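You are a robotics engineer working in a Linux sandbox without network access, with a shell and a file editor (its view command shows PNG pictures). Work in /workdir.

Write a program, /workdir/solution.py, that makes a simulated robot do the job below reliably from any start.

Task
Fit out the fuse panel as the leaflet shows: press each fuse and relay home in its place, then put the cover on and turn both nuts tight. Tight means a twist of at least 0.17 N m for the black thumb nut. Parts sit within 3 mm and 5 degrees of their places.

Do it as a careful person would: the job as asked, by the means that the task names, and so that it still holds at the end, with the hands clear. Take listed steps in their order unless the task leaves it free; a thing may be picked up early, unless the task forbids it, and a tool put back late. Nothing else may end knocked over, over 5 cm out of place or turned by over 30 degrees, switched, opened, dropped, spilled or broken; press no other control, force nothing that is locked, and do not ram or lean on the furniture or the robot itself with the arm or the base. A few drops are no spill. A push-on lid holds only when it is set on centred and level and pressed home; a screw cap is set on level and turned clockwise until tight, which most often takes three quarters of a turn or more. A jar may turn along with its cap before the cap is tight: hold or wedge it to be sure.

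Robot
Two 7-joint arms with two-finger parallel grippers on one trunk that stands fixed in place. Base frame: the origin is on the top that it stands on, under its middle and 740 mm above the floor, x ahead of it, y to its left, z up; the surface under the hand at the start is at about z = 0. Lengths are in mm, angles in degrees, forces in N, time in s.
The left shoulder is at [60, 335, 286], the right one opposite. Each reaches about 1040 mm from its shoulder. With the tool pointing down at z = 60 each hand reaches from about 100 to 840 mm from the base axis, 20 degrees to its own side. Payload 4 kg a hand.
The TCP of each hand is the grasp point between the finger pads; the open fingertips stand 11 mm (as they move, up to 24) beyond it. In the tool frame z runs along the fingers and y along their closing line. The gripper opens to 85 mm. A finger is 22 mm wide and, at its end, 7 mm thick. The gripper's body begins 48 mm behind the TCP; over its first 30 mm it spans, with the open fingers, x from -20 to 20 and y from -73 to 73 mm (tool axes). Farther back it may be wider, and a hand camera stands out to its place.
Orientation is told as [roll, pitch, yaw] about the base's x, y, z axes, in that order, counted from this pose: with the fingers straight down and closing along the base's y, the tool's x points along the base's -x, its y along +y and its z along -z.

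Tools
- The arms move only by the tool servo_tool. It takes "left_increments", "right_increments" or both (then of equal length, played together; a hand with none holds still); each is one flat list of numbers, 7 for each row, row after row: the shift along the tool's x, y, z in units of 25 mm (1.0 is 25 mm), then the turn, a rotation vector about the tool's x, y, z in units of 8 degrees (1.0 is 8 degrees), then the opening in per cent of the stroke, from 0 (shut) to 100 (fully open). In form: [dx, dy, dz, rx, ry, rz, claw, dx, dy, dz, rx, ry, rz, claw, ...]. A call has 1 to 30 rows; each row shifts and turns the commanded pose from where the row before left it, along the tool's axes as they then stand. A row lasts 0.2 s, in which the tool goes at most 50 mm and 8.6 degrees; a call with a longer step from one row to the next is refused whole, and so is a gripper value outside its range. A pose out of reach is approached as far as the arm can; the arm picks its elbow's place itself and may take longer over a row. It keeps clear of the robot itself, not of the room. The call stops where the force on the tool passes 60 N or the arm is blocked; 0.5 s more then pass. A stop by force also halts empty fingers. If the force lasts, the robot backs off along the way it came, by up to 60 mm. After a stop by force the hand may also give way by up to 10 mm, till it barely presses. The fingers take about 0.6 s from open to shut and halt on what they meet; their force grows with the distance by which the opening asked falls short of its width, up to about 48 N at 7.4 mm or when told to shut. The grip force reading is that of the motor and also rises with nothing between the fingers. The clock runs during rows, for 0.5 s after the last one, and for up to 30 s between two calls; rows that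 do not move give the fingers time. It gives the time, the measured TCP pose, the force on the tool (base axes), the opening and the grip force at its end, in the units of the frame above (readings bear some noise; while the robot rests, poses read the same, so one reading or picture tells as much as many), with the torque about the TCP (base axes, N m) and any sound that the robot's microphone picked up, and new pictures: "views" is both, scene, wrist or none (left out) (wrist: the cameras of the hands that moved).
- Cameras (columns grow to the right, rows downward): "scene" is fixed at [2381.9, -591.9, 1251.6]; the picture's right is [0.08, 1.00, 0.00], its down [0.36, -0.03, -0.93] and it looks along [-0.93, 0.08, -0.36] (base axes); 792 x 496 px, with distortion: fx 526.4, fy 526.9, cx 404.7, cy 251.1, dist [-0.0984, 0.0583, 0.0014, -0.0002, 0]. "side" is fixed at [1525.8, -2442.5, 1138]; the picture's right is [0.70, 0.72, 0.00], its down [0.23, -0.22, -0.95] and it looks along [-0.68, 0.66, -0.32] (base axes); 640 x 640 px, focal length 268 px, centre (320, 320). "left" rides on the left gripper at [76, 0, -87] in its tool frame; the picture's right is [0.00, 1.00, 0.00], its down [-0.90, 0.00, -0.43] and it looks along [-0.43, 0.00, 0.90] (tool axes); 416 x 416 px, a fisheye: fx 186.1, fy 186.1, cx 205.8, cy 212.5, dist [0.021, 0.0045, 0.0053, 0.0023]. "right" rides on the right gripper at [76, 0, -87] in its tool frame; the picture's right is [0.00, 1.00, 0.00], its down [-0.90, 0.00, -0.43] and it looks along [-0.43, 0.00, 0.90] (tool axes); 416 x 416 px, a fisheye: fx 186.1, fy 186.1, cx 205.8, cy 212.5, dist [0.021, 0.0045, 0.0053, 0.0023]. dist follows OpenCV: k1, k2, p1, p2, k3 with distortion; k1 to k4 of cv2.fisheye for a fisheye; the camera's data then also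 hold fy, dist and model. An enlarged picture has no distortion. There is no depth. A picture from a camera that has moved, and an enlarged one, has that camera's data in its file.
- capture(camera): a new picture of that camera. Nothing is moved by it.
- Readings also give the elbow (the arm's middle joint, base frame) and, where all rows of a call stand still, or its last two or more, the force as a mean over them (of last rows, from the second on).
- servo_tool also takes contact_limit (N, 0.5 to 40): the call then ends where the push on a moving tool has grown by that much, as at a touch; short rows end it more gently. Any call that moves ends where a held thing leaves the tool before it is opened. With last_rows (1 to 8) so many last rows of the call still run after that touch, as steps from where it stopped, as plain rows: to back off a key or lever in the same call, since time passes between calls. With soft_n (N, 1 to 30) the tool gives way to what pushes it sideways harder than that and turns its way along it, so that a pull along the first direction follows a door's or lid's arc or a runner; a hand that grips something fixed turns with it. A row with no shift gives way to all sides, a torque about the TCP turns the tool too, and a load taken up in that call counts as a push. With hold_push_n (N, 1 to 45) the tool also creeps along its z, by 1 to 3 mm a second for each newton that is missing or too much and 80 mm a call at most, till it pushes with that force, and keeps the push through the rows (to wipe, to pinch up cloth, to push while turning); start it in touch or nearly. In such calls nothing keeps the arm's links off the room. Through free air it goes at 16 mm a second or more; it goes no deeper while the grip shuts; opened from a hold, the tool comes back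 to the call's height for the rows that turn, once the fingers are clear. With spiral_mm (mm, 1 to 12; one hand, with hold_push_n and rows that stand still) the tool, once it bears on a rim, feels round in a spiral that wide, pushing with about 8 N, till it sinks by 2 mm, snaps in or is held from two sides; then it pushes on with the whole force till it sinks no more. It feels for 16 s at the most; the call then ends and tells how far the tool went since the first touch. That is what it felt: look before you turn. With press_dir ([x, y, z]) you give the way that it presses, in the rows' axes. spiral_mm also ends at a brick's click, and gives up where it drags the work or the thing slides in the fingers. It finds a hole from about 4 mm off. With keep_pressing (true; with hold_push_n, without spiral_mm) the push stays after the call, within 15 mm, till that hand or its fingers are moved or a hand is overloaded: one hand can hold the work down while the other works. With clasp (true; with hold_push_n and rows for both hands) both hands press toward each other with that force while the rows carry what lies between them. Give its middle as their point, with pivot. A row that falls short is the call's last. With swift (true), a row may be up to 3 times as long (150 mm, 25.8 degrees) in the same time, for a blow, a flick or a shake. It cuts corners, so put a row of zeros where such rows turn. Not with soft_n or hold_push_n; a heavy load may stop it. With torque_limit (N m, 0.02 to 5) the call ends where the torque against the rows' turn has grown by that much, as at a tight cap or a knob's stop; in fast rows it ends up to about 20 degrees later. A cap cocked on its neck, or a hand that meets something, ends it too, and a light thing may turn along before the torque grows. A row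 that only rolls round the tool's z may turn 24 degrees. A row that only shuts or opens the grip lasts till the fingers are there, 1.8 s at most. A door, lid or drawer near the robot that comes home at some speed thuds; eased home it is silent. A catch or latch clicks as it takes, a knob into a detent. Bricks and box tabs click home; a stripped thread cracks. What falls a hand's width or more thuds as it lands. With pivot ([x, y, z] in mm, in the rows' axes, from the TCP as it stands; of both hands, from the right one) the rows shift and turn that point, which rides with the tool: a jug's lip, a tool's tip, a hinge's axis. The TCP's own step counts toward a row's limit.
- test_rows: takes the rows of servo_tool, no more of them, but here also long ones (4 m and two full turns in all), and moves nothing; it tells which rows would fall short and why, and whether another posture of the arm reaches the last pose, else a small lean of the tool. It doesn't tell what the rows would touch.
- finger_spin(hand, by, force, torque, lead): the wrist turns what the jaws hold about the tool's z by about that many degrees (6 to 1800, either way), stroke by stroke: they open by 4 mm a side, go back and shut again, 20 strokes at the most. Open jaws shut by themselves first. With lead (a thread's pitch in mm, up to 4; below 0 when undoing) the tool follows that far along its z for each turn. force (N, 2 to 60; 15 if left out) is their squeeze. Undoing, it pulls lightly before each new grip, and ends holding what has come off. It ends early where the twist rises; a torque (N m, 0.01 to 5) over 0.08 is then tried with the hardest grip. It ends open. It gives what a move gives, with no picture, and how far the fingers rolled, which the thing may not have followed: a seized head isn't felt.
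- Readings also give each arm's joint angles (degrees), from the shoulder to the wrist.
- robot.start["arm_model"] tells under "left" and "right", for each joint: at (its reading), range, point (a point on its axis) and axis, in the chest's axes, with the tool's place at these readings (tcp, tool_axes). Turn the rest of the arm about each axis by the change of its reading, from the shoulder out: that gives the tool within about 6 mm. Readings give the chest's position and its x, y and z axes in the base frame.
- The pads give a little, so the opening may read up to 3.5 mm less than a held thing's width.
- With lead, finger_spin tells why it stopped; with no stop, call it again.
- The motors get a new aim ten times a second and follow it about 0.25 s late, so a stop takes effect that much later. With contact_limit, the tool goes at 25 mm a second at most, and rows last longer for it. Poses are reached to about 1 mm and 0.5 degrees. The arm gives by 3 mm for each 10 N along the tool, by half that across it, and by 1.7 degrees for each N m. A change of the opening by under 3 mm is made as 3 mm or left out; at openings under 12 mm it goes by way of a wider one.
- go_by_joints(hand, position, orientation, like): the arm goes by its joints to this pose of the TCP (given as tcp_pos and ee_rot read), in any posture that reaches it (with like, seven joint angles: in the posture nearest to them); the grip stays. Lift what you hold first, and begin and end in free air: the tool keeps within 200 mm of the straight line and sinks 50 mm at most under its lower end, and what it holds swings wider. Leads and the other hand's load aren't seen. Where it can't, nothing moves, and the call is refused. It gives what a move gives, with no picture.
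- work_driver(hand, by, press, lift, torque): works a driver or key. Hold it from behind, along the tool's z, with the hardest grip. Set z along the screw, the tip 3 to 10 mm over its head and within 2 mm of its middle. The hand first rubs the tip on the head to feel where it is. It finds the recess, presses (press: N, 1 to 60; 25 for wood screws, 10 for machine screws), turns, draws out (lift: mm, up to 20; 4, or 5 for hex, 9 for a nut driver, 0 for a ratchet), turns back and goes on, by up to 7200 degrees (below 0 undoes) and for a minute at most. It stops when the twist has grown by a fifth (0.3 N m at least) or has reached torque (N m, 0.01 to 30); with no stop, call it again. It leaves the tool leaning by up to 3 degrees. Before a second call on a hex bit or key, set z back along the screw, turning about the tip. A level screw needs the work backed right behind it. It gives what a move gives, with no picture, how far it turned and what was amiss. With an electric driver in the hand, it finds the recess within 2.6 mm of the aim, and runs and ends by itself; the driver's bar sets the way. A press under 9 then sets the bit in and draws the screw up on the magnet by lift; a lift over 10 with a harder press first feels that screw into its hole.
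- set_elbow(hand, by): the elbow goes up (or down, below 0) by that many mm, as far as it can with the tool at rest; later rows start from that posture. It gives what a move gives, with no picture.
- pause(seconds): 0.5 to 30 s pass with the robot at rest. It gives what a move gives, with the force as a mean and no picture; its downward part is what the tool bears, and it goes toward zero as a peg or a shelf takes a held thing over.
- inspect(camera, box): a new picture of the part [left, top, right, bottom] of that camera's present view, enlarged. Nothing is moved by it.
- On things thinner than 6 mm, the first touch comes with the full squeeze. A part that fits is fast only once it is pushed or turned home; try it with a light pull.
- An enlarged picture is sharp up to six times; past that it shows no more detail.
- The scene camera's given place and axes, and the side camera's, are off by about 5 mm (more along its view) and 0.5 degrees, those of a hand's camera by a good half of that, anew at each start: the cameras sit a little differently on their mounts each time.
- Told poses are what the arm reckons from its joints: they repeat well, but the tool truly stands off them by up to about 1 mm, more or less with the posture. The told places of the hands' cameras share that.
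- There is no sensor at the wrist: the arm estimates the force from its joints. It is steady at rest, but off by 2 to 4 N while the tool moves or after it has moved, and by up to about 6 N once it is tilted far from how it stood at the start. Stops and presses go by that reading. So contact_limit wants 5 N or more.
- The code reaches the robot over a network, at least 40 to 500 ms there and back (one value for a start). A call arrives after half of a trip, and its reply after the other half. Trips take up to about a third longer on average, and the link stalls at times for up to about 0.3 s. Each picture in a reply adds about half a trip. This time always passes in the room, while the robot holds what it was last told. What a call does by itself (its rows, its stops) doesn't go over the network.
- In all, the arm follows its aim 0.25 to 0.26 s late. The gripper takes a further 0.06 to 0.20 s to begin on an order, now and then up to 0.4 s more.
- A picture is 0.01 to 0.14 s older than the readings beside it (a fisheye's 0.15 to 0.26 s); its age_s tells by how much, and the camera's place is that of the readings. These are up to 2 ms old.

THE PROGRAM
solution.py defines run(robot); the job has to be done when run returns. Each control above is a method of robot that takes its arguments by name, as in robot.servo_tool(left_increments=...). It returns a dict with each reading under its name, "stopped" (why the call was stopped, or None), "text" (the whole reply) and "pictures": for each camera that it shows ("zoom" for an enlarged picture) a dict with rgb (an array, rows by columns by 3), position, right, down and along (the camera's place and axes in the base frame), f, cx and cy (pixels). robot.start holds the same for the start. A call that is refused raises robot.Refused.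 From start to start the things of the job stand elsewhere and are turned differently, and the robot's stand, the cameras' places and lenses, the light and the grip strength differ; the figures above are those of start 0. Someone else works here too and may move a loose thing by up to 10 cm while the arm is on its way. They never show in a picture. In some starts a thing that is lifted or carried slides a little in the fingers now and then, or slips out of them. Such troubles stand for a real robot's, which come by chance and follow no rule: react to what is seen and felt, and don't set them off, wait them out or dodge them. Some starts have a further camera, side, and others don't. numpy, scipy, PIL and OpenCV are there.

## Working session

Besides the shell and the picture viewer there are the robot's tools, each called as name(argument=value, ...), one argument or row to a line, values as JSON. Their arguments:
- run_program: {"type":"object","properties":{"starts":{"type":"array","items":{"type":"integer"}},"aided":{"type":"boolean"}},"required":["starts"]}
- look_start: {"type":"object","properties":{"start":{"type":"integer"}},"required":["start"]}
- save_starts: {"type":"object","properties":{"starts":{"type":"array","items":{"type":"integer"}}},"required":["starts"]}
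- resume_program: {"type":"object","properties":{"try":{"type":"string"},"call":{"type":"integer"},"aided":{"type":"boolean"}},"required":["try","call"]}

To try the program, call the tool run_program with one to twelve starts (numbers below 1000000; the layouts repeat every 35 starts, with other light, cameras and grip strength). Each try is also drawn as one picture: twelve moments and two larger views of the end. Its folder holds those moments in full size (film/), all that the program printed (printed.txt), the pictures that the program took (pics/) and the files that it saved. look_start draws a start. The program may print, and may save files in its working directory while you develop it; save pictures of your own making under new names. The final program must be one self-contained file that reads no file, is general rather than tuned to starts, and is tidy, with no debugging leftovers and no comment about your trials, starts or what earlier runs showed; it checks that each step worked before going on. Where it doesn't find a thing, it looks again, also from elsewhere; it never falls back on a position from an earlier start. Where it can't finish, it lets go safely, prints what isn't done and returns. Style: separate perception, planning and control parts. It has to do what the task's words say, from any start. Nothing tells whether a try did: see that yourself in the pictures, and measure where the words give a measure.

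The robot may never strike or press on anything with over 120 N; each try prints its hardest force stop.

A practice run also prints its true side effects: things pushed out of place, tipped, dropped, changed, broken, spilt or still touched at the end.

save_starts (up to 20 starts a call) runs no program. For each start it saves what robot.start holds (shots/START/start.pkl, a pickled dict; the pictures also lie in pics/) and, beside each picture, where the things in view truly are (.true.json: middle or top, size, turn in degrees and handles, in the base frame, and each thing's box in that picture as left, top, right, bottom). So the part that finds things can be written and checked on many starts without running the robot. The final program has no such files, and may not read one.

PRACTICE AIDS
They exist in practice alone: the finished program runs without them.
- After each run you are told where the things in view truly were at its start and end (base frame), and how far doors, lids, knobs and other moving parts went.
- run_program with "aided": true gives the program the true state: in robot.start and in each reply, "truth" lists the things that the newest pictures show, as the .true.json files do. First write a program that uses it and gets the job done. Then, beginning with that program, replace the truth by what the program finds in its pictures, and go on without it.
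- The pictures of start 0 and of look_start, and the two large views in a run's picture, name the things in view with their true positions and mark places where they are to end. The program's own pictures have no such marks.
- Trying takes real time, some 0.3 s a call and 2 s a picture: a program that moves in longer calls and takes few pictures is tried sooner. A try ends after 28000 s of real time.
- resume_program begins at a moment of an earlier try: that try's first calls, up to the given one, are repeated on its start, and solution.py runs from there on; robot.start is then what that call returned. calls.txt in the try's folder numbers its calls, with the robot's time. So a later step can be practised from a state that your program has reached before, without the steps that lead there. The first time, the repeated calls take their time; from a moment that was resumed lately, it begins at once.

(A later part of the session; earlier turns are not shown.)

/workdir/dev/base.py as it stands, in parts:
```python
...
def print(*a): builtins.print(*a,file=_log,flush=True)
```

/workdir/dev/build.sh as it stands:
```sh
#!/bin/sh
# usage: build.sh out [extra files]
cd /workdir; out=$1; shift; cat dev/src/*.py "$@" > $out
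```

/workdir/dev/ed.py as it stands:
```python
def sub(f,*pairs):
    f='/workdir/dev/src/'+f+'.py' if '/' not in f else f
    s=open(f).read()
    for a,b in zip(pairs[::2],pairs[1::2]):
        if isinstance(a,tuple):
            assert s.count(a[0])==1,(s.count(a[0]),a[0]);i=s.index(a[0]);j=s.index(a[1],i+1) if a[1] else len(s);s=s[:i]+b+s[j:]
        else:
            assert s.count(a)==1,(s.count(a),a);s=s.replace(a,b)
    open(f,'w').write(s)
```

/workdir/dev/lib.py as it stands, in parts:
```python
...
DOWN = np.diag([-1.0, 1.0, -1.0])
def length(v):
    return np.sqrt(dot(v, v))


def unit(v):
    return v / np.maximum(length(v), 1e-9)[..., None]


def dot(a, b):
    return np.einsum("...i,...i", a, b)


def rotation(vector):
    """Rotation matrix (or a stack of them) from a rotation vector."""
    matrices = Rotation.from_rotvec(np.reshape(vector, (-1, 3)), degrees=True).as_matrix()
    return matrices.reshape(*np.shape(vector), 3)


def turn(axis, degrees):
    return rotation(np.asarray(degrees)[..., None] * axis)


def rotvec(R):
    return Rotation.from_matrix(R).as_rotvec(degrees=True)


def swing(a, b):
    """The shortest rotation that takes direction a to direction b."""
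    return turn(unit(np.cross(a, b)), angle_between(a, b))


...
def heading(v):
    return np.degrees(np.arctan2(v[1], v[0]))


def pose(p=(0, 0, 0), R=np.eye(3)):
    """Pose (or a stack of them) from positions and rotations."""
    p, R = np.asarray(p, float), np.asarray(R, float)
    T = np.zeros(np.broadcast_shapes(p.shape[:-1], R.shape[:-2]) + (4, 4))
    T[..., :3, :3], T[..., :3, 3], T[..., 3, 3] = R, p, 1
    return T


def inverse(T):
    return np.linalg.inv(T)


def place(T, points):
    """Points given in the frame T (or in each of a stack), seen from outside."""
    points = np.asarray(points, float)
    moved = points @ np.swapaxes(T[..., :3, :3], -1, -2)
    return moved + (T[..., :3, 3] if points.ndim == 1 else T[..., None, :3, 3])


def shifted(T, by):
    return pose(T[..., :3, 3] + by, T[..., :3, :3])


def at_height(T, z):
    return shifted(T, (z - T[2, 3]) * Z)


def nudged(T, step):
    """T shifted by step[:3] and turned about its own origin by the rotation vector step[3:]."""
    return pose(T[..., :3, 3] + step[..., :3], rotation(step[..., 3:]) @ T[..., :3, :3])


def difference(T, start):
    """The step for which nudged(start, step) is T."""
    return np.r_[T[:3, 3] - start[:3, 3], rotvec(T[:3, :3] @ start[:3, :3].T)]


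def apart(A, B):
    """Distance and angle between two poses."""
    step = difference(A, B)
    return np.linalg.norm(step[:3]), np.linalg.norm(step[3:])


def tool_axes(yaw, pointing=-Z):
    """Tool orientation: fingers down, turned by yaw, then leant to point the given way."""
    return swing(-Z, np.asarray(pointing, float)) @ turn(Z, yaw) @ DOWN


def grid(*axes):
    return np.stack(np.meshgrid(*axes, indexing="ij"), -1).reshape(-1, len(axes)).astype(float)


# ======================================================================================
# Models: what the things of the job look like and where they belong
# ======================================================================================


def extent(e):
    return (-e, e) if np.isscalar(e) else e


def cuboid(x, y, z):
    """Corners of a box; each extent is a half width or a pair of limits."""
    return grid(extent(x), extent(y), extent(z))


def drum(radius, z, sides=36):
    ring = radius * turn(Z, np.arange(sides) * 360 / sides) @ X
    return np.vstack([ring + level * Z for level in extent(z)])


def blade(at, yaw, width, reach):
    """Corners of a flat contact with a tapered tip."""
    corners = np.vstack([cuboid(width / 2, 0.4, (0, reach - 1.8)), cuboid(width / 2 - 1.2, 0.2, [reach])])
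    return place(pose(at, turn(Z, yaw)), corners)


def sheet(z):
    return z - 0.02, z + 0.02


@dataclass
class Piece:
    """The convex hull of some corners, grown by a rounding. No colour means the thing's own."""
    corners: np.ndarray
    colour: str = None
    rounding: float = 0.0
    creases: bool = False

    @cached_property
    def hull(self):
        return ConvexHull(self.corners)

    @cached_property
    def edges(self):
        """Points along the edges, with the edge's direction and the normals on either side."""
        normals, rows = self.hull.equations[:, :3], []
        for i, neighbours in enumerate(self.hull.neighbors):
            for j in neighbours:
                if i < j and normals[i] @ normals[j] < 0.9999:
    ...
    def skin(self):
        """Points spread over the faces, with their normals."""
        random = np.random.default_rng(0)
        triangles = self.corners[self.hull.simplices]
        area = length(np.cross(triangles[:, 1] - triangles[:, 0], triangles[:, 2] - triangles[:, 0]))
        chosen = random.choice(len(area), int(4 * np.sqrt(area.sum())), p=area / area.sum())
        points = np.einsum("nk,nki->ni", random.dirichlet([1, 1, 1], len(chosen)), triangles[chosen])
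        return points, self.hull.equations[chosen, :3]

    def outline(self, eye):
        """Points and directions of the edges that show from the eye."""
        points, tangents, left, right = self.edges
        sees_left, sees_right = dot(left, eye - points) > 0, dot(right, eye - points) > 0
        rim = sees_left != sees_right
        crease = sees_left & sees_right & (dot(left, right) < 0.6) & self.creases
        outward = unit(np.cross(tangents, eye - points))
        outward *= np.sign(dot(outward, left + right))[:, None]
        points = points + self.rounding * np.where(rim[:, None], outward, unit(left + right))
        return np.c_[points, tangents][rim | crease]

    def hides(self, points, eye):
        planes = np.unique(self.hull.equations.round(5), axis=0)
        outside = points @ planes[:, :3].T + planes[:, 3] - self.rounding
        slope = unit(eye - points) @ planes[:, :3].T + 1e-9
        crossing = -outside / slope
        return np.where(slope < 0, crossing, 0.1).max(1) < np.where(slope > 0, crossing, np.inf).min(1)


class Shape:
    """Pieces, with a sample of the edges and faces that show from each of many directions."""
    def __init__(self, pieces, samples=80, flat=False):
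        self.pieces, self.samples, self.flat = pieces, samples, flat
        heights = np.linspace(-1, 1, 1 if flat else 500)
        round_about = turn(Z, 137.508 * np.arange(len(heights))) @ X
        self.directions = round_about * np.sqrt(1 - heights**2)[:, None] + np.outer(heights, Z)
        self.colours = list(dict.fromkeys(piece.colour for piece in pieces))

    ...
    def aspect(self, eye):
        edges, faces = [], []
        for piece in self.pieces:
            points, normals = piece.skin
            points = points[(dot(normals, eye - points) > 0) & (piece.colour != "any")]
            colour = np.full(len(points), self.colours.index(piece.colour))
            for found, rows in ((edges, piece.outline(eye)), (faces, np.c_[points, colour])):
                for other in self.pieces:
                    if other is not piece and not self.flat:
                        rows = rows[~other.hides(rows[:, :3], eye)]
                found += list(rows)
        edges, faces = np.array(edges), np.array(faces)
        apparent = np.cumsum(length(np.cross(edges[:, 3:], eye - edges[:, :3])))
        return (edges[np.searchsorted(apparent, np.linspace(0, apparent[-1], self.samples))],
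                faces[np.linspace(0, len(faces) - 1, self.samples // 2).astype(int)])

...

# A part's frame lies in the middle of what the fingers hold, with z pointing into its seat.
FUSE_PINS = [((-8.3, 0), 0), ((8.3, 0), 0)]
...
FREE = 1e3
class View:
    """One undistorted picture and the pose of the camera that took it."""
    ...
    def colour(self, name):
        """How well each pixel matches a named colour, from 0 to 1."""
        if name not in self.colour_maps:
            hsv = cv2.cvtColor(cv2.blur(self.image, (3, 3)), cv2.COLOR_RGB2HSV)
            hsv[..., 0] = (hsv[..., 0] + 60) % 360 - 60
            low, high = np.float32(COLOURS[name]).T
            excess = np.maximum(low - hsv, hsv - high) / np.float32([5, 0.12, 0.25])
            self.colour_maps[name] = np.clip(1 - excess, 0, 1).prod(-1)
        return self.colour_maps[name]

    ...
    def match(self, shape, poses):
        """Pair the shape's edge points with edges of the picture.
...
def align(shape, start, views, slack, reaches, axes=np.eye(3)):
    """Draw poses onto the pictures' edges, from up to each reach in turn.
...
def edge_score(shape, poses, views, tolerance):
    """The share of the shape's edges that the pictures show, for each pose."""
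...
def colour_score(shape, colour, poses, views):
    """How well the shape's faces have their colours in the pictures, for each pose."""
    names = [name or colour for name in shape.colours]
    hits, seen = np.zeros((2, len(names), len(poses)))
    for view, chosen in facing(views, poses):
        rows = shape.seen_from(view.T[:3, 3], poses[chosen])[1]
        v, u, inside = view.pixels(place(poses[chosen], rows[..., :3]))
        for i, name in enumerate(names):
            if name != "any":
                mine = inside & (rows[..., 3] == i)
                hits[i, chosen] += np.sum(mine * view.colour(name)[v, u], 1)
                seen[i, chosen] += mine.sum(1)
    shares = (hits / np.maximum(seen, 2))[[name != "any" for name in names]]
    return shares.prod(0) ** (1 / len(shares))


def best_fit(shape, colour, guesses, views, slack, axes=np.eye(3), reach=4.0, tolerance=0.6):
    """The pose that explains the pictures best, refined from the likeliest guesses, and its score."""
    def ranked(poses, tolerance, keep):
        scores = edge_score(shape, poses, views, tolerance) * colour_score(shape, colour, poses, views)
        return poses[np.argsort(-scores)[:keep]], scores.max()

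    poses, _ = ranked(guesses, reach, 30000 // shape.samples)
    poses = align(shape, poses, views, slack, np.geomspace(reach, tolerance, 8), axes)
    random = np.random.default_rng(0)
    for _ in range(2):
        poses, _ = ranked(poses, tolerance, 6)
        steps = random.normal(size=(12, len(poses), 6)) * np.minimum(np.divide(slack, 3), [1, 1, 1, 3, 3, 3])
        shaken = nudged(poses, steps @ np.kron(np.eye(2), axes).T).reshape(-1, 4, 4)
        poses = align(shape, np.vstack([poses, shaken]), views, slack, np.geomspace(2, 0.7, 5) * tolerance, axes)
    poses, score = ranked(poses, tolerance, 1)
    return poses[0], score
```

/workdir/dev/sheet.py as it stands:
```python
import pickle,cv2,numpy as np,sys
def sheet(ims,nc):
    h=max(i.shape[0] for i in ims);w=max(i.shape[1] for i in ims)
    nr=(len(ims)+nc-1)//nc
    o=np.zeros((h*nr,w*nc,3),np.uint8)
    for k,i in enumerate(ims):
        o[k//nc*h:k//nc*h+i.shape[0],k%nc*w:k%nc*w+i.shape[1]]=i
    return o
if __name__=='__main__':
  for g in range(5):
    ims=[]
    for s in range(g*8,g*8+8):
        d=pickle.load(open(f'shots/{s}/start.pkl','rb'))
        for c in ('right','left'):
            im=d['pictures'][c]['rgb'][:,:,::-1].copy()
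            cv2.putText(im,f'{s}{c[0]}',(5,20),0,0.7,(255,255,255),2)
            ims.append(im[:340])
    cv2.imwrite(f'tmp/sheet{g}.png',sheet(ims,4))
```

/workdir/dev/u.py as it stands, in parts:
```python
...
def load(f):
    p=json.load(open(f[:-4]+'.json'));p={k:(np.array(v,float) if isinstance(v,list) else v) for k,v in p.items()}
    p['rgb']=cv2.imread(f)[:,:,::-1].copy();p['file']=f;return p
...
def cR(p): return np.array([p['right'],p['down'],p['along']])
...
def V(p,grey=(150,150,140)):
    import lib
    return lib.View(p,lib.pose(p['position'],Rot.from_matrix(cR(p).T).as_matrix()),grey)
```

View /workdir/tmp/a.png

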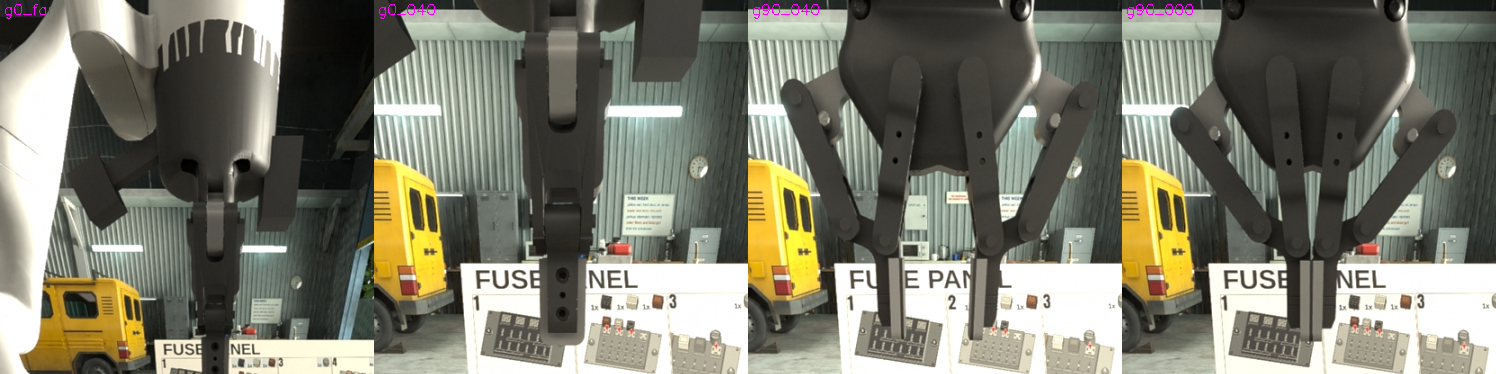

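```bash
cd /workdir && python - <<'E'
import sys;sys.path.insert(0,'dev')
from ed import sub
sub('a_head',("def grid(",None),'''def grid(*axes):
    return np.stack(np.meshgrid(*axes, indexing="ij"), -1).reshape(-1, len(axes)).astype(float)


def spins(count):
    """Poses that divide a full turn about z evenly."""
    return pose(R=turn(Z, np.arange(count) * 360 / count))


def extent(e):
    return (-e, e) if np.isscalar(e) else e


def box(x, y, z):
    """A box, as the map from the cube of half width 1; each extent is a half width or two limits."""
    limits = np.array([extent(x), extent(y), extent(z)], float)
    return pose(limits.mean(1), np.diag(np.ptp(limits, axis=1) / 2))


def post(radius, z):
    """Four boxes that together enclose a cylinder closely."""
    return spins(8)[:4] @ box(radius, 0.41 * radius, z)


def bulk(boxes):
    """Half widths of boxes along the base axes."""
    return np.abs(boxes[..., :3, :3]).sum(-1)


def clearance(bodies, obstacles, enough):
    """The gap between each body (a row of boxes) and the obstacles, up to enough; below 0 they overlap."""
    between = bodies[:, :, None, :3, 3] - obstacles[:, :3, 3]
    near = (np.abs(between) < bulk(bodies)[:, :, None] + bulk(obstacles) + enough).all(-1)
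    body, member, obstacle = np.nonzero(near)
    sides = np.concatenate([bodies[body, member, :3, :3], obstacles[obstacle, :3, :3]], -1)
    rows = np.swapaxes(sides, 1, 2)
    crossed = np.cross(rows[:, :3, None], rows[:, None, 3:]).reshape(-1, 9, 3)
    axes = unit(np.concatenate([rows, crossed], 1) + 1e-6)
    gaps = np.abs(dot(axes, between[near][:, None])) - np.abs(axes @ sides).sum(-1)
    least = np.full(len(bodies), float(enough))
    np.minimum.at(least, body, gaps.max(-1))
    return least


''')
sub('b_models',("def extent(e)","def cuboid"),'',
'''    """Corners of a box; each extent is a half width or a pair of limits."""\n''','',
"def outline(self, eye):","def outline(self, eye, margin=0.0):",
"points + self.rounding * np.where","points + (self.rounding + margin) * np.where",
("        self.colours = list(dict","\n    @cached_property\n    def aspects"),'''        self.pins = [piece for piece in pieces if piece.colour == "brass"]
        self.colours = list(dict.fromkeys(piece.colour for piece in pieces)) + ["not brass"] * bool(self.pins)
''',
"        edges, faces = np.array(edges), np.array(faces)\n",'''        for pin in self.pins:
            beside = pin.outline(eye, margin=1.2)[:, :3]
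            for other in self.pins:
                beside = beside[~other.hides(2 * beside - eye, eye)]
            faces += [(*point, len(self.colours) - 1) for point in beside]
        edges, faces = np.array(edges), np.array(faces)
''',
"self.samples // 2).astype","self.samples).astype",
"int(4 * np.sqrt(area.sum()))","int(12 * area.sum() ** 0.3)",
("# A part's frame lies",None),'''@dataclass(eq=False)
class Pinch:
    """A way to hold a thing: the jaws close along the frame's y, and must cover a share of the contacts."""
    frame: np.ndarray
    width: float
    contacts: np.ndarray
    share: float

    @property
    def endwise(self):
        return abs(self.frame[2, 1]) > 0.5


def pinches_round(frames, width, x, z, share):
    contacts = grid(np.linspace(*extent(x), 7), [0], np.linspace(*extent(z), 9))
    return [Pinch(frame, width, contacts, share) for frame in frames]


def pinch_endwise(body, pins, tips):
    frame = pose(pins / 2 * Z, turn(X, 90))
    return Pinch(frame, body + pins, np.c_[tips, np.zeros(len(tips))] @ frame[:3, :3], 0.7)


@dataclass(eq=False)
class Form:
    """The build of a thing. Its frame lies in the middle of what the fingers hold, with z into its seat."""
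    shape: Shape
    boxes: np.ndarray
    pinches: list
    rests: np.ndarray  # the poses in which it lies on a level top, but for its heading
    twins: np.ndarray  # turns that leave it looking nearly the same
    hold: float  # z down to which the fingertips reach when it is put in place
    stroke: float  # how far it goes down from meeting its seat to being home


def pin_pieces(layout, z, width, reach, colour):
    return [Piece(blade((*at, z), yaw, width, reach), colour) for at, yaw in layout]


def socket_pieces(layout, plate, slot):
    holes = [place(pose((*at, 0), turn(Z, yaw)), cuboid(slot / 2, 1, sheet(0))) for at, yaw in layout]
    return [Piece(corners, "any") for corners in [cuboid(*plate, sheet(0)), *holes]]


FUSE_PINS = [((-8.3, 0), 0), ((8.3, 0), 0)]
RELAY_PINS = [((0, -8.4), 90), ((-8.4, 0), 90), ((8.4, 0), 90), ((0, 8.4), 0)]
FLASHER_PINS = [((0, -8.4), 0), ((-8.4, 2), 90), ((8.4, 2), 90)]
CUBE_TURNS = pose(R=Rotation.create_group("O").as_matrix())

FUSE = Form(
    Shape([Piece(cuboid(14.1, 3.95, (-10.3, -7.8)), rounding=0.5, creases=True),
           Piece(cuboid(13.5, 3.4, (-7.8, 10.3)), rounding=0.5, creases=True),
           *pin_pieces(FUSE_PINS, 10.8, 8, 12.7, "any")]),
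    np.array([box(14.6, 4.45, 10.8), box(12.3, 0.4, (10.8, 23.5))]),
    [*pinches_round(spins(4)[1:2], 29.2, 4, 10, 0.3), *pinches_round(spins(1), 8.9, 14, 10, 0.25),
     pinch_endwise(21.6, 12.7, [(-7, 0), (7, 0)])],
    pose(4.45 * Z, turn(X, 90))[None], CUBE_TURNS, hold=5.2, stroke=12.7)
RELAY = Form(
    Shape([Piece(cuboid(13, 13, 12), rounding=1, creases=True), *pin_pieces(RELAY_PINS, 13, 6.3, 11.5, "brass")], 120),
    np.array([box(14, 14, 13), box(8.8, (-11.5, 8.8), (13, 24.5))]),
    [*pinches_round(spins(4)[:2], 28, 13, 12, 0.15), pinch_endwise(26, 11.5, [at for at, _ in RELAY_PINS])],
    pose(14 * Z, turn(X, 90)) @ spins(4), CUBE_TURNS, hold=4, stroke=11.5)
FLASHER = Form(
    Shape([Piece(drum(13.9, (-15.75, 13)), rounding=1, creases=True), Piece(drum(14.9, (14.25, 16.25)), "any", 0.5),
           *pin_pieces(FLASHER_PINS, 16.75, 6.3, 11.5, "brass")], 120),
    np.array([*post(15, 16.75), box(8.8, (-8.8, 5.2), (16.75, 28.25))]),
    [*pinches_round(spins(36)[:18], 30, 2, 14, 0.35), pinch_endwise(33.5, 11.5, [at for at, _ in FLASHER_PINS])],
    pose(15.4 * Z, turn(X, 90)) @ spins(6), spins(24), hold=3, stroke=11.5)
NUT = Form(
    Shape([Piece(drum(12, 6), creases=True), Piece(drum(3, 6.1), "any", creases=True)]),
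    post(12, 6),
    [*pinches_round(spins(24)[:12], 24, 1, 5.5, 0.4), pinch_endwise(12, 0, grid([-6, 6], [-6, 6]))],
    pose(6 * Z, DOWN)[None], CUBE_TURNS, hold=4, stroke=13.5)
COVER = Form(
    Shape([Piece(cuboid(29.4, 5.4, sheet(-7.4)), "any"), Piece(cuboid(28, 4, sheet(0))),
           Piece(cuboid(91, 78, sheet(8)), "any"),
           *(Piece(cuboid(17.5, 13, sheet(56)) + x * X) for x in (-108.5, 108.5)),
           *(Piece(drum(3.6, sheet(56), 24) + x * X, "any") for x in (-114, 114))], 300, flat=True),
    np.array([box(30, 6, 8), box(91, 78, (8, 60)), box(126, 13, (56, 60))]),
    [*pinches_round(spins(1), 12, 10, 7, 0.4), *pinches_round(spins(4)[1:2], 60, 5, 7, 0.5)],
    pose(60 * Z, DOWN)[None], spins(1), hold=6, stroke=17.5)

# The panel's frame lies on the table under the middle of its inner row of fuses.
SOCKET_HEIGHT = 24
SOCKETS = {FUSE: Shape(socket_pieces(FUSE_PINS, (14.35, 3.3), 9.2), flat=True),
           RELAY: Shape(socket_pieces(RELAY_PINS, (13.9, 13.9), 7.4), 120, flat=True),
           FLASHER: Shape(socket_pieces(FLASHER_PINS, (13.9, 13.9), 7.4), 120, flat=True)}
STUDS = pose([(-114, 2, 0), (114, 2, 0)])
FIXTURES = np.array([
    box(128, (-80, 84), (0, 4)), box(87.5, (-72.5, 76.5), (0, SOCKET_HEIGHT)),
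    *(stud @ solid for stud in STUDS for solid in (*post(10, (0, 14)), box(3, 3, (0, 31.5)))),
    box((-334, -164), (-76.5, 15), (0, 17)), box((-345, -154), (-76.5, 15), (0, 3)),
    box((-339, -163), (50.5, 90.5), (0, 16)), box((-349.5, -153), (50.5, 90.5), (0, 3))])
TABLE = box(2000, 2000, (-100, 0))
TRUNK = np.array([box(35, 60, (0, 900)), *(box((0, 120), (y - 60, y + 60), (0, 200)) for y in (-335, 335))])


@dataclass(eq=False)
class Kind:
    name: str
    form: Form
    colour: str
    seats: np.ndarray  # in the panel's frame


def fuse_kind(colour):
    rows = {0: "yellow blue green orange yellow green", -46: "green yellow red yellow blue orange"}
    at = [(28 * i - 70, y, SOCKET_HEIGHT + 10.8)
          for y, row in rows.items() for i, name in enumerate(row.split()) if name == colour]
    return Kind(f"{colour} fuse", FUSE, colour, pose(at, tool_axes(90)))


LEAFLET = [
    *(Kind(f"{colour} relay", RELAY, colour, pose([(x, 52, SOCKET_HEIGHT + 13)], DOWN))
      for colour, x in (("brown", -66), ("white", -22), ("black", 22))),
    Kind("flasher relay", FLASHER, "silver", pose([(66, 52, SOCKET_HEIGHT + 16.75)], DOWN)),
    *map(fuse_kind, ("yellow", "green", "orange", "red", "blue")),
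    Kind("cover", COVER, "black", pose([(0, 2, 74)], DOWN)),
    Kind("thumb nut", NUT, "black", STUDS @ pose(24 * Z, DOWN))]
PANEL = Shape([Piece(place(DOWN_POSE @ at_height(seat, SOCKET_HEIGHT), piece.corners), "any")
               for kind in LEAFLET if kind.form in SOCKETS
               for seat in kind.seats for piece in SOCKETS[kind.form].pieces], 600, flat=True)


@dataclass(eq=False)
class Thing:
    kind: Kind
    T: np.ndarray
    score: float = 1.0

    @property
    def boxes(self):
        return self.T @ self.kind.form.boxes


'''.replace("DOWN_POSE @ ",""))
sub('c_see','''        if name not in self.colour_maps:''','''        if name.startswith("not "):
            return 1 - self.colour(name[4:])
        if name not in self.colour_maps:''',
("    shares = (hits","\n\ndef best_fit"),'''    return np.sqrt(np.prod((hits + 0.5) / (seen + 0.5), 0))
''',
("def best_fit(",None),'''def score(shape, colour, poses, views, tolerance):
    return edge_score(shape, poses, views, tolerance) * colour_score(shape, colour, poses, views)


def best_fit(shape, colour, guesses, views, slack, axes=np.eye(3), twins=spins(1), reach=4.0, tolerance=0.6):
    """The pose that explains the pictures best, refined from the likeliest guesses, and its score."""
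    def ranked(poses, tolerance, keep):
        scores = np.concatenate([score(shape, colour, poses[i:i + 500], views, tolerance)
                                 for i in range(0, len(poses), 500)])
        return poses[np.argsort(-scores)[:keep]], scores.max()

    poses, _ = ranked(guesses, reach, 24000 // shape.samples)
    poses = align(shape, poses, views, slack, np.geomspace(reach, tolerance, 8), axes)
    random = np.random.default_rng(0)
    for _ in range(2):
        poses, _ = ranked(poses, tolerance, 4)
        steps = random.normal(size=(12, len(poses), 6)) * np.minimum(np.divide(slack, 3), [1, 1, 1, 3, 3, 3])
        poses = np.vstack([*nudged(poses, steps @ np.kron(np.eye(2), axes).T), *(poses[:, None] @ twins)])
        poses = align(shape, poses, views, slack, np.geomspace(3, 0.7, 7) * tolerance, axes)
    poses, best = ranked(poses, tolerance, 1)
    return poses[0], best


LEVEL = [FREE, FREE, 3, 0.3, 0.3, FREE]
LOOSE = [FREE] * 6


def find_panel(view, about):
    """The panel's pose in a wide picture, and its score."""
    guesses = grid(np.arange(-90, 91, 4), np.arange(-70, 71, 4), [-8, 0, 8])
    guesses = pose(about + guesses * (X + Y), turn(Z, guesses[:, 2]))
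    return best_fit(PANEL, None, guesses, [view], [FREE, FREE, 8, 0.5, 0.5, FREE], reach=3, tolerance=1.2)


def calibrate(views, panel):
    """From pictures of the panel: the camera's true pose in its told frame, the panel's pose, and the misfit."""
    sightings = []
    for view in views:
        guesses = shifted(panel, grid(np.arange(-15, 16, 2.5), np.arange(-15, 16, 2.5), [0]))
        seen, quality = best_fit(PANEL, None, guesses, [view], [FREE, FREE, 10, 1, 1, 3], reach=2.5)
        points, normals, offsets, inside = (found[0] for found in view.match(PANEL, seen[None]))
        good = inside & (length(offsets) < 0.7) & (quality > 0.4)
        rays = unit(points + offsets - view.T[:3, 3])
        planes = unit(normals - rays * dot(normals, rays)[:, None]) @ view.T[:3, :3]
        sightings.append((view.T, place(inverse(seen), points[good]), planes[good]))

    def unpack(values):
        return nudged(np.eye(4), values[:6]), pose((*values[6:8], 0), turn(Z, values[8]))

    def misfit(values):
        mount, T = unpack(values)
        errors = [dot(planes, place(inverse(told @ mount) @ T, points)) for told, points, planes in sightings]
        return np.concatenate([*errors, values[:6] / [4, 4, 4, 0.5, 0.5, 0.5]])

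    solved = least_squares(misfit, np.r_[np.zeros(6), panel[:2, 3], heading(panel[:3, 0])])
    return (*unpack(solved.x), solved.fun.std() if len(solved.fun) > 800 else np.inf)


def floor_under(points, fixtures):
    """The height of the table, or of the fixture on it, under each point."""
    within = (np.abs(place(inverse(fixtures), points)[..., :2]) < 1).all(-1)
    return np.max(within * (fixtures[:, 2, 3] + fixtures[:, 2, 2])[:, None], axis=0)


def resting_poses(form, points, headings):
    return shifted((spins(headings)[:, None] @ form.rests).reshape(-1, 4, 4), points[:, None]).reshape(-1, 4, 4)


def spot(view, kind, points):
    """Things of a kind that seem to lie at some of the given points of the floor."""
    form = kind.form
    v, u, inside = view.pixels(points + 1.5 * form.rests[0, :3, 3])
    wanted = inside & (cv2.blur(view.colour(kind.colour), (9, 9))[v, u] > 0.5)
    if form.shape.pins:
        wanted &= cv2.blur(view.colour("brass"), (121, 121))[v, u] > 0.002
    elif form is NUT:
        wanted = inside & (cv2.blur(view.colour(kind.colour), (51, 51))[v, u] > 0.1)
    poses = resting_poses(form, points[wanted], 1 if form is NUT else 18)
    if not len(poses):
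        return []
    if len(poses) > 800:
        poses = poses[np.random.default_rng(0).permutation(len(poses))[:len(poses) * 2 // len(form.rests)]]
        rough = np.concatenate([score(form.shape, kind.colour, poses[i:i + 500], [view], 4)
                                for i in range(0, len(poses), 500)])
        poses = poses[np.argsort(-rough)[:300]]
    poses = align(form.shape, poses, [view], [FREE, FREE, 1.5, 4, 4, FREE], np.geomspace(4, 1, 6))
    scores = score(form.shape, kind.colour, poses, [view], 1.0)
    return distinct([Thing(kind, T, value) for T, value in zip(poses, scores) if value > 0.2])


def distinct(things):
    """Of things that lie on each other, only the best scoring; best first."""
    kept = []
    for thing in sorted(things, key=lambda thing: -thing.score):
        if all(length((thing.T - other.T)[:2, 3]) > 20 for other in kept):
            kept.append(thing)
    return kept


def locate(thing, views):
    """The thing as close pictures from several sides show it: lying level, or else in any attitude."""
    form, colour = thing.kind.form, thing.kind.colour
    foot = thing.T[:3, 3] - min(thing.T[2, 3], form.rests[0, 2, 3]) * Z
    guesses = resting_poses(form, foot + grid([-7, 0, 7], [-7, 0, 7], [0]), 18)
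    level, level_score = best_fit(form.shape, colour, guesses, views, LEVEL)
    random = np.random.default_rng(0)
    leaning = nudged(np.array([level, thing.T]), random.normal(size=(500, 2, 6)) * [3, 3, 4, 20, 20, 20])
    tumbled = pose(foot + random.normal([0, 0, 14], 5, (3000, 3)), Rotation.random(3000, 0).as_matrix())
    loose, loose_score = best_fit(form.shape, colour, np.vstack([*leaning, tumbled]), views, LOOSE, twins=form.twins)
    if level_score > loose_score - 0.04:
        return Thing(thing.kind, level, level_score)
    return Thing(thing.kind, loose, loose_score)


''')
sub('a_head',"    return np.sqrt(dot(v, v))","    return np.sqrt(dot(v, v))")
E
cat > dev/src/d_plan.py <<'E'
# ======================================================================================
# Planning: reach, clearance, viewpoints and grasps
# ======================================================================================

FULL_OPENING = 85.0
CAMERA = np.array([76.0, 0.0, -87.0])
WRIST = np.array([0.0, 0.0, -310.0])
PALM = np.array([box(22, 76, (-115, -62)), box(46, 50, (-350, -65)), box((-66, 0), 28, (-185, -100)),
                 box((0, 110), 25, (-150, -80))])
FINGER = np.array([box(11, (0, 7), (-38, 0)), box(7.5, (0, 11), (-22, -6)), box(8, (0, 13.5), (-42, -22)),
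                   box(20, (0, 36), (-62, -41)), box(20, (0, 45), (-85, -62))])


def fingertip(opening):
    """How far the fingertips stand beyond the TCP; they swing on links."""
    return np.sqrt(57.15**2 - (np.asarray(opening) / 2 - 5.4) ** 2) - 32.85


def hand_boxes(T, opening):
    """The hand as a row of boxes, for each of a stack of tool poses."""
    opening = np.broadcast_to(opening, len(T))
    finger = pose(np.outer(opening / 2, Y) + np.outer(fingertip(opening), Z))[:, None] @ FINGER
    return np.concatenate([T[:, None] @ PALM, T[:, None] @ finger, T[:, None] @ spins(2)[1] @ finger], 1)


class Chain:
    """The joints of one arm."""

    def __init__(self, model, chest):
        self.rest = np.array(model["at"], float)
        self.low, self.high = np.array(model["range"], float).T
        self.points = place(chest, model["point"])
        self.axes = unit(np.array(model["axis"], float) @ chest[:3, :3].T)
        self.tool = chest @ pose(model["tcp"], rotation(rotvec(np.transpose(model["tool_axes"]))))
        self.shoulder = self.points[1]

    def forward(self, joints):
        """The tool's pose, and a point and the direction of each joint's axis."""
        R, p, points, axes = np.eye(3), np.zeros(3), [], []
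        for point, axis, own in zip(self.points, self.axes, turn(self.axes, joints - self.rest)):
            points.append(R @ point + p)
            axes.append(R @ axis)
            R = R @ own
            p = points[-1] - R @ point
        return pose(p, R) @ self.tool, np.array(points), np.array(axes)

    def follow(self, joints, path):
        """The joint angles along a path, moving the joints as little as possible."""
        track = []
        for goal in path:
            for _ in range(2):
                T, points, axes = self.forward(joints)
                J = np.vstack([np.radians(np.cross(axes, T[:3, 3] - points)).T, 5 * axes.T])
                error = difference(goal, T) * [1, 1, 1, 5, 5, 5]
                joints = joints + J.T @ np.linalg.solve(J @ J.T + 0.05 * np.eye(6), error)
            track.append(joints)
        return np.array(track)

    def stretch(self, T):
        return length(place(T, WRIST) - self.shoulder)

    def reaches(self, T):
        return (self.stretch(T) > 265) & (self.stretch(T) < 724)

    def route(self, start, joints, goal, step=45.0):
        """Poses along a straight way, rolling the way round that suits the wrist, and the joints at them."""
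        lean = rotvec(swing(start[:3, 2], goal[:3, 2]))
        roll = rotvec((rotation(lean) @ start[:3, :3]).T @ goal[:3, :3])[2]
        shift = (goal - start)[:3, 3]
        ways = []
        for roll in (roll, roll - 360 * np.sign(roll)):
            count = int(max(length(shift) / step, np.hypot(roll, length(lean)) / 8.3)) + 1
            share = np.arange(1, count + 1) / count
            path = pose(start[:3, 3] + np.outer(share, shift), turn(lean, share) @ start[:3, :3] @ turn(Z, share * roll))
            ways.append((path, self.follow(joints, path)))
            if abs(ways[-1][1][-1, 6]) < self.high[6] - 3 or abs(roll) < 3 and length(shift) < 80:
                break
        return min(ways, key=lambda way: abs(way[1][-1, 6]))


def vantages(chain, now, target, offset, obstacles):
    """Tool poses that give the camera a free view of the target from about target + offset; best first."""
    outward = unit((target - chain.shoulder) * (X + Y))
    yaw_now = heading(swing(now[:3, 2], -Z) @ -now[:3, 0])
    back, aside, lean, yaw = grid(np.arange(-40, 480, 40), [0, 50, 100], [0, 20, 40, 60], [yaw_now, 0, 90, 180, 270]).T
    R = turn(np.cross(outward, Z), lean) @ turn(Z, yaw) @ DOWN
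    eyes = target + offset - np.outer(back, outward) - np.outer(aside, Y)
    T = pose(eyes - R @ CAMERA, R)
    x, y, z = np.einsum("ni,nij->jn", target - eyes, R)
    usable = (np.abs(x) < 0.47 * z) & (np.abs(y) < 0.8 * z) & chain.reaches(T)
    cost = np.abs(back) + aside + 0.6 * lean + 0.15 * np.abs((yaw - yaw_now + 180) % 360 - 180) + 30 * (x < -0.3 * z)
    T = T[usable][np.argsort(cost[usable])]
    return T[clearance(hand_boxes(T, FULL_OPENING), obstacles, 15) >= 15]


E
cat > dev/src/e_arm.py <<'E'
# ======================================================================================
# Control: one arm with its camera
# ======================================================================================


class Setback(Exception):
    """A step did not go as planned."""


class Arm:
    def __init__(self, robot, side):
        start = robot.start
        self.robot, self.side = robot, side
        self.chain = Chain(start["arm_model"][side], pose(start["chest position"], np.transpose(start["chest axes"])))
        self.lens = start["pictures"][side]
        self.mount = np.eye(4)  # the camera's true pose in its told frame
        self.offset = np.zeros(3)  # from this arm's told positions to those that both arms agree on
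        self.grey = None  # the table's colour in this camera
        self.opening = FULL_OPENING
        self.note(start)

    def note(self, reply):
        R = Rotation.from_euler("xyz", reply[f"{self.side}_ee_rot"], degrees=True).as_matrix() @ DOWN
        self.T = pose(reply[f"{self.side}_tcp_pos"] + self.offset, R)
        self.joints = np.array(reply[f"{self.side}_joint angles"], float)
        self.force = np.array(reply[f"{self.side}_force"], float)
        self.torque = np.array(reply[f"{self.side}_wrist_torque"], float)
        self.width = reply[f"{self.side}_grip_width"]
        self.stopped, self.text = reply["stopped"], reply["text"]

    def play(self, path, **options):
        """Take the tool through the poses, one row each. Returns why it was stopped, if it was."""
        for first in range(0, len(path), 30):
            poses = np.array([self.T, *path[first:first + 30]])
            steps = inverse(poses[:-1]) @ poses[1:]
            rows = np.c_[steps[:, :3, 3] / 25, rotvec(steps[:, :3, :3]) / 8,
                         np.full(len(steps), 100 * self.opening / FULL_OPENING)]
            self.note(self.robot.servo_tool(**{f"{self.side}_increments": rows.ravel().round(5).tolist()}, **options))
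            if self.stopped:
                return self.stopped
        return None

    def move(self, goal, step=45.0, rest=0):
        """Go straight to a pose through free air, and stand still there for some rows."""
        path, _ = self.chain.route(self.T, self.joints, goal, step)
        stopped = self.play([*path, *[goal] * rest])
        distance, angle = apart(self.T, goal)
        if stopped or distance > 8 or angle > 5:
            raise Setback(f"the {self.side} arm did not get where it was sent ({stopped or 'out of reach'})")

    def grip(self, opening):
        self.opening = float(np.clip(opening, 0, FULL_OPENING))
        self.play([self.T])

    def look(self, target, radius):
        """An enlarged picture of what lies within the radius of the target."""
        def camera_pose(picture):
            axes = np.transpose([picture["right"], picture["down"], picture["along"]])
            return pose(picture["position"] + self.offset, rotation(rotvec(axes)))

        lens = self.lens
        x, y, z = place(inverse(self.T @ pose(CAMERA, turn(Y, -25.5) @ turn(Z, 90)) @ self.mount), target)
        rim = (np.array([x, y]) + radius * spins(4)[:, :2, 0]) / z
        matrix = np.array([[lens["f"], 0, lens["cx"]], [0, lens["fy"], lens["cy"]], [0, 0, 1]])
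        pixels = cv2.fisheye.distortPoints(rim[None], matrix, np.array(lens["dist"], float))[0]
        pixels = np.clip(pixels, 0, lens["rgb"].shape[1::-1])
        reply = self.robot.inspect(camera=self.side, box=[round(v) for v in (*pixels.min(0), *pixels.max(0))])
        picture = reply["pictures"]["zoom"]
        if self.grey is None:
            self.grey = np.percentile(picture["rgb"], 60, axis=(0, 1))
        return View(picture, camera_pose(picture) @ self.mount, self.grey)


E
cat > dev/dbg.py <<'E'
# ---------------------------------------------------------------- development only
import pickle, time, builtins, traceback
_log = open('log.txt', 'w')
np.set_printoptions(precision=2, suppress=True, linewidth=200)
_state = dict(t=0, n=0, calls=0, t0=time.time())
def log(*a): builtins.print(f"[{_state['t']:.0f}s c{_state['calls']}]", *a, file=_log, flush=True)
_note, _look = Arm.note, Arm.look
def _note2(self, reply):
    _note(self, reply); _state['t'] = reply['t']; _state['calls'] += reply is not self.robot.start
    ex = [l[:230] for l in reply['text'].split('\n') if l and not l.startswith(('left_', 'right_', 'chest', 't:')) and 'joints allow' not in l]
    if ex and reply is not self.robot.start: log('   TEXT', self.side, ex)
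def _look2(self, target, radius):
    v = _look(self, target, radius); _state['calls'] += 1; v.n = _state['n']; _state['n'] += 1
    with open('views.pkl', 'ab') as f: pickle.dump(dict(n=v.n, T=v.T, f=v.f, centre=v.centre, grey=self.grey, side=self.side, tool=self.T, target=np.array(target), radius=radius, width=self.width), f)
    return v
Arm.note, Arm.look = _note2, _look2
def keep(tag, **k):
    with open('events.pkl', 'ab') as f: pickle.dump(dict(tag=tag, **k), f)
E
cat > tmp/exp1.py <<'E'
def run(robot):
    L,R=Arm(robot,'left'),Arm(robot,'right')
    PARK={L:pose([330,330,350],DOWN),R:pose([330,-400,350],DOWN)}
    obst=np.array([TABLE,*TRUNK]);panel=None
    for a in (L,R): a.move(at_height(a.T,350));a.move(PARK[a])
    for a,sg in ((R,-1),(L,1)):
        about=np.array([540,-60,0.])
        a.move(pose([480,-60+sg*60,350],DOWN));a.move(pose([560,-60+sg*60,230],DOWN),rest=2)
        v=a.look(about,200);T,s=find_panel(v,about);log('panel',T[:3,3],heading(T[:3,0]),s,a.grey)
        c=T[:3,3]*(X+Y);vs=[];inward=unit((a.chain.shoulder-c)*(X+Y))
        for yaw,h,back in ((0,190,10),(0,100,-10),(90,120,60),(180,110,90),(270,120,60)):
            a.move(pose(c+inward*back+h*Z,tool_axes(sg*yaw)),rest=2);vs.append(a.look(c+24*Z,88))
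        m,P,e=calibrate(vs,at_height(T,0));log('cal',difference(m,np.eye(4)),P[:3,3],heading(P[:3,0]),e)
        a.mount=m
        if panel is None: panel=P
        else: a.offset=(panel-P)[:3,3];a.T=shifted(a.T,a.offset)
        keep('cal',side=a.side,mount=m,panel=P,views=[v.n for v in vs])
        a.move(pose(c+inward*60+200*Z,DOWN))
        for x,xs in ((660,(660,800)),(450,(380,520)),(170,(100,240))):
            y=70 if sg>0 else -180
            G=vantages(a.chain,a.T,np.array([np.mean(xs),y,0]),np.array([x-np.mean(xs),0,300]),obst)[0]
            a.move(G,rest=2);log('station',G[:3,3],G[:3,2],a.joints)
            for tx in xs:
                for ty in ((30,170,310) if sg>0 else (-110,-250,-390)):
                    keep('tile',view=a.look(np.array([tx,ty,10.]),95).n)
            if x==660: keep('cover',view=a.look(np.array([900,-40+sg*100,30.]),230).n)
        a.move(at_height(a.T,350));a.move(PARK[a]);log('parked',a.joints,time.time()-_state['t0'])
E
dev/build.sh dev/lib.py; dev/build.sh solution.py dev/dbg.py tmp/exp1.py; cd tmp; python - <<'E'
import sys;sys.path.insert(0,'/workdir/dev')
from u import *
from lib import *
import time
st=pickle.load(open('/workdir/shots/0/start.pkl','rb'))
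class Rb: start=st
a=Arm(Rb,'right');p=st['pictures']['right'];print(difference(inverse(a.T)@pose(p['position'],cR(p).T),pose(CAMERA, turn(Y, -25.5) @ turn(Z, 90))))
vs=[V(pickle.load(open(f,'rb'))) for f in sorted(glob.glob('/workdir/runs/009_start0/p??.pkl'))]
t=time.time();m,P,e=calibrate(vs,pose([581,-42,0]));print(difference(m,np.eye(4)),P[:3,3],heading(P[:3,0]),e,time.time()-t,np.load('cal9.npy'))
print(vantages(a.chain,a.T,np.array([730,-180,0]),np.array([-70,0,300]),np.array([TABLE,*TRUNK]))[0])
E
```

```text
[ 0.65 -0.93 -0.23  0.02  0.04 -0.07]Traceback (most recent call last):
  File "<stdin>", line 9, in <module>
  File "/workdir/dev/lib.py", line 610, in calibrate
    seen, quality = best_fit(PANEL, None, guesses, [view], [FREE, FREE, 10, 1, 1, 3], reach=2.5)
                    ~~~~~~~~^^^^^^^^^^^^^^^^^^^^^^^^^^^^^^^^^^^^^^^^^^^^^^^^^^^^^^^^^^^^^^^^^^^^
  File "/workdir/dev/lib.py", line 582, in best_fit
    poses, _ = ranked(guesses, reach, 24000 // shape.samples)
               ~~~~~~^^^^^^^^^^^^^^^^^^^^^^^^^^^^^^^^^^^^^^^^
  File "/workdir/dev/lib.py", line 578, in ranked
    scores = np.concatenate([score(shape, colour, poses[i:i + 500], views, tolerance)
                             ~~~~~^^^^^^^^^^^^^^^^^^^^^^^^^^^^^^^^^^^^^^^^^^^^^^^^^^^
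  File "/workdir/dev/lib.py", line 572, in score
    return edge_score(shape, poses, views, tolerance) * colour_score(shape, colour, poses, views)
           ~~~~~~~~~~^^^^^^^^^^^^^^^^^^^^^^^^^^^^^^^^
  File "/workdir/dev/lib.py", line 550, in edge_score
    _, _, offsets, inside = view.match(shape, poses[chosen])
                            ~~~~~~~~~~^^^^^^^^^^^^^^^^^^^^^^
  File "/workdir/dev/lib.py", line 506, in match
    rows = shape.seen_from(self.T[:3, 3], poses)[0]
           ~~~~~~~~~~~~~~~^^^^^^^^^^^^^^^^^^^^^^
  File "/workdir/dev/lib.py", line 274, in seen_from
    return [table[nearest] for table in self.aspects]
                                        ^^^^^^^^^^^^
    val = self.func(instance)
  File "/workdir/dev/lib.py", line 247, in aspects
    return [np.array(table, np.float32) for table in zip(*map(self.aspect, 170 * self.directions))]
                                                     ~~~^^^^^^^^^^^^^^^^^^^^^^^^^^^^^^^^^^^^^^^^^^
  File "/workdir/dev/lib.py", line 268, in aspect
    faces[np.linspace(0, len(faces) - 1, self.samples).astype(int)])
    ~~~~~^^^^^^^^^^^^^^^^^^^^^^^^^^^^^^^^^^^^^^^^^^^^^^^^^^^^^^^^^^
IndexError: index 0 is out of bounds for axis 0 with size 0
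```

```bash
cd /workdir && python - <<'E'
import sys;sys.path.insert(0,'dev')
from ed import sub
sub('b_models',"edges, faces = [], []","edges, faces = [], [(0, 0, 0, -1)]")
E
dev/build.sh dev/lib.py; dev/build.sh solution.py dev/dbg.py tmp/exp1.py; cd tmp; python - <<'E'
import sys;sys.path.insert(0,'/workdir/dev')
from u import *
from lib import *
import time
st=pickle.load(open('/workdir/shots/0/start.pkl','rb'))
class Rb: start=st
a=Arm(Rb,'right')
vs=[V(pickle.load(open(f,'rb'))) for f in sorted(glob.glob('/workdir/runs/009_start0/p??.pkl'))]
t=time.time();m,P,e=calibrate(vs,pose([581,-42,0]));print(difference(m,np.eye(4)),P[:3,3],heading(P[:3,0]),e,time.time()-t,np.load('cal9.npy'))
print(vantages(a.chain,a.T,np.array([730,-180,0]),np.array([-70,0,300]),np.array([TABLE,*TRUNK]))[0])
E
```

```text
[-0.49  3.07  6.89  0.15 -0.08  0.16] [579.92 -40.01   0.  ] -0.21945268987771416 0.21421990129881133 3.900038480758667 [-0.53  3.03  6.63 -0.    0.   -0.  ]
[[  -0.94   -0.01    0.33  760.65]
 [   0.01    1.      0.08 -174.46]
 [  -0.33    0.08   -0.94  243.57]
 [   0.      0.      0.      1.  ]]
```

run_program(
  starts=[35,28],
)

```text
start 35: the program crashed; ended at 62 s after 45 calls; force stops 0; side effects: none; picture: runs/012_start35/film.png
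truly, at the start (base frame, mm): panel cover middle [872.0, -7.0, 34.0], turned -2.0 degrees; yellow blade fuse middle [171.0, 46.0, 4.0], turned 63.0 degrees; yellow blade fuse middle [131.0, -98.0, 4.0], turned 5.0 degrees; yellow blade fuse middle [379.0, 81.0, 4.0], turned -53.0 degrees; yellow blade fuse middle [552.0, 90.0, 4.0], turned -111.0 degrees; green blade fuse middle [313.0, -218.0, 4.0], turned -127.0 degrees; green blade fuse middle [435.0, 51.0, 4.0], turned -5.0 degrees; green blade fuse middle [218.0, 105.0, 4.0], turned -25.0 degrees; orange blade fuse middle [470.0, 12.0, 8.0], turned -180.0 degrees; orange blade fuse middle [300.0, 128.0, 4.0], turned -53.0 degrees; red blade fuse middle [580.0, -250.0, 4.0], turned 2.0 degrees; blue blade fuse middle [545.0, -171.0, 4.0], turned -37.0 degrees; blue blade fuse middle [463.0, 134.0, 4.0], turned 12.0 degrees; brown relay middle [495.0, -261.0, 14.0], turned -140.0 degrees; white relay middle [231.0, 177.0, 14.0], turned -53.0 degrees; black relay middle [258.0, -229.0, 14.0], turned 95.0 degrees
truly, at the end (base frame, mm): panel cover middle [872.0, -7.0, 34.0], turned -2.0 degrees; yellow blade fuse middle [171.0, 46.0, 4.0], turned 63.0 degrees; yellow blade fuse middle [131.0, -98.0, 4.0], turned 5.0 degrees; yellow blade fuse middle [379.0, 81.0, 4.0], turned -53.0 degrees; yellow blade fuse middle [552.0, 90.0, 4.0], turned -111.0 degrees; green blade fuse middle [313.0, -218.0, 4.0], turned -127.0 degrees; green blade fuse middle [435.0, 51.0, 4.0], turned -5.0 degrees; green blade fuse middle [218.0, 105.0, 4.0], turned -25.0 degrees; orange blade fuse middle [470.0, 12.0, 8.0], turned -180.0 degrees; orange blade fuse middle [300.0, 128.0, 4.0], turned -53.0 degrees; red blade fuse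 middle [580.0, -250.0, 4.0], turned 2.0 degrees; blue blade fuse middle [545.0, -171.0, 4.0], turned -37.0 degrees; blue blade fuse middle [463.0, 134.0, 4.0], turned 12.0 degrees; brown relay middle [495.0, -261.0, 14.0], turned -140.0 degrees; white relay middle [231.0, 177.0, 14.0], turned -53.0 degrees; black relay middle [258.0, -229.0, 14.0], turned 95.0 degrees
Traceback (most recent call last):
  File "solution.py", line 878, in run
    a.move(pose([480,-60+sg*60,350],DOWN));a.move(pose([560,-60+sg*60,230],DOWN),rest=2)
    ~~~~~~^^^^^^^^^^^^^^^^^^^^^^^^^^^^^^^^
  File "solution.py", line 828, in move
    raise Setback(f"the {self.side} arm did not get where it was sent ({stopped or 'out of reach'})")
<run_path>.Setback: the left arm did not get where it was sent (out of reach)

start 28: the program ran to its end; ended at 100 s after 82 calls; force stops 0; side effects: none; picture: runs/012_start28/film.png
truly, at the start (base frame, mm): panel cover middle [929.0, -97.0, 34.0], turned -18.0 degrees; yellow blade fuse middle [491.0, -274.0, 4.0], turned 73.0 degrees; yellow blade fuse middle [281.0, -303.0, 4.0], turned -78.0 degrees; yellow blade fuse middle [355.0, -272.0, 4.0], turned 143.0 degrees; yellow blade fuse middle [631.0, 19.0, 4.0], turned -11.0 degrees; green blade fuse middle [529.0, -213.0, 4.0], turned -118.0 degrees; green blade fuse middle [660.0, -254.0, 4.0], turned -105.0 degrees; green blade fuse middle [203.0, -275.0, 4.0], turned -85.0 degrees; orange blade fuse middle [181.0, 51.0, 4.0], turned -45.0 degrees; orange blade fuse middle [240.0, 43.0, 4.0], turned -107.0 degrees; red blade fuse middle [382.0, 59.0, 4.0], turned -62.0 degrees; blue blade fuse middle [441.0, -173.0, 8.0], turned -169.0 degrees; blue blade fuse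 middle [713.0, -127.0, 7.0], turned 0.0 degrees; brown relay middle [168.0, -173.0, 14.0], turned -76.0 degrees; white relay middle [433.0, -11.0, 18.0], turned -178.0 degrees; black relay middle [429.0, -256.0, 14.0], turned 147.0 degrees
truly, at the end (base frame, mm): panel cover middle [929.0, -97.0, 34.0], turned -18.0 degrees; yellow blade fuse middle [491.0, -274.0, 4.0], turned 73.0 degrees; yellow blade fuse middle [281.0, -303.0, 4.0], turned -78.0 degrees; yellow blade fuse middle [355.0, -272.0, 4.0], turned 143.0 degrees; yellow blade fuse middle [631.0, 19.0, 4.0], turned -11.0 degrees; green blade fuse middle [529.0, -213.0, 4.0], turned -118.0 degrees; green blade fuse middle [660.0, -254.0, 4.0], turned -105.0 degrees; green blade fuse middle [203.0, -275.0, 4.0], turned -85.0 degrees; orange blade fuse middle [181.0, 51.0, 4.0], turned -45.0 degrees; orange blade fuse middle [240.0, 43.0, 4.0], turned -107.0 degrees; red blade fuse middle [382.0, 59.0, 4.0], turned -62.0 degrees; blue blade fuse middle [441.0, -173.0, 8.0], turned -169.0 degrees; blue blade fuse middle [713.0, -127.0, 7.0], turned 0.0 degrees; brown relay middle [168.0, -173.0, 14.0], turned -76.0 degrees; white relay middle [433.0, -11.0, 18.0], turned -178.0 degrees; black relay middle [429.0, -256.0, 14.0], turned 147.0 degrees
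```

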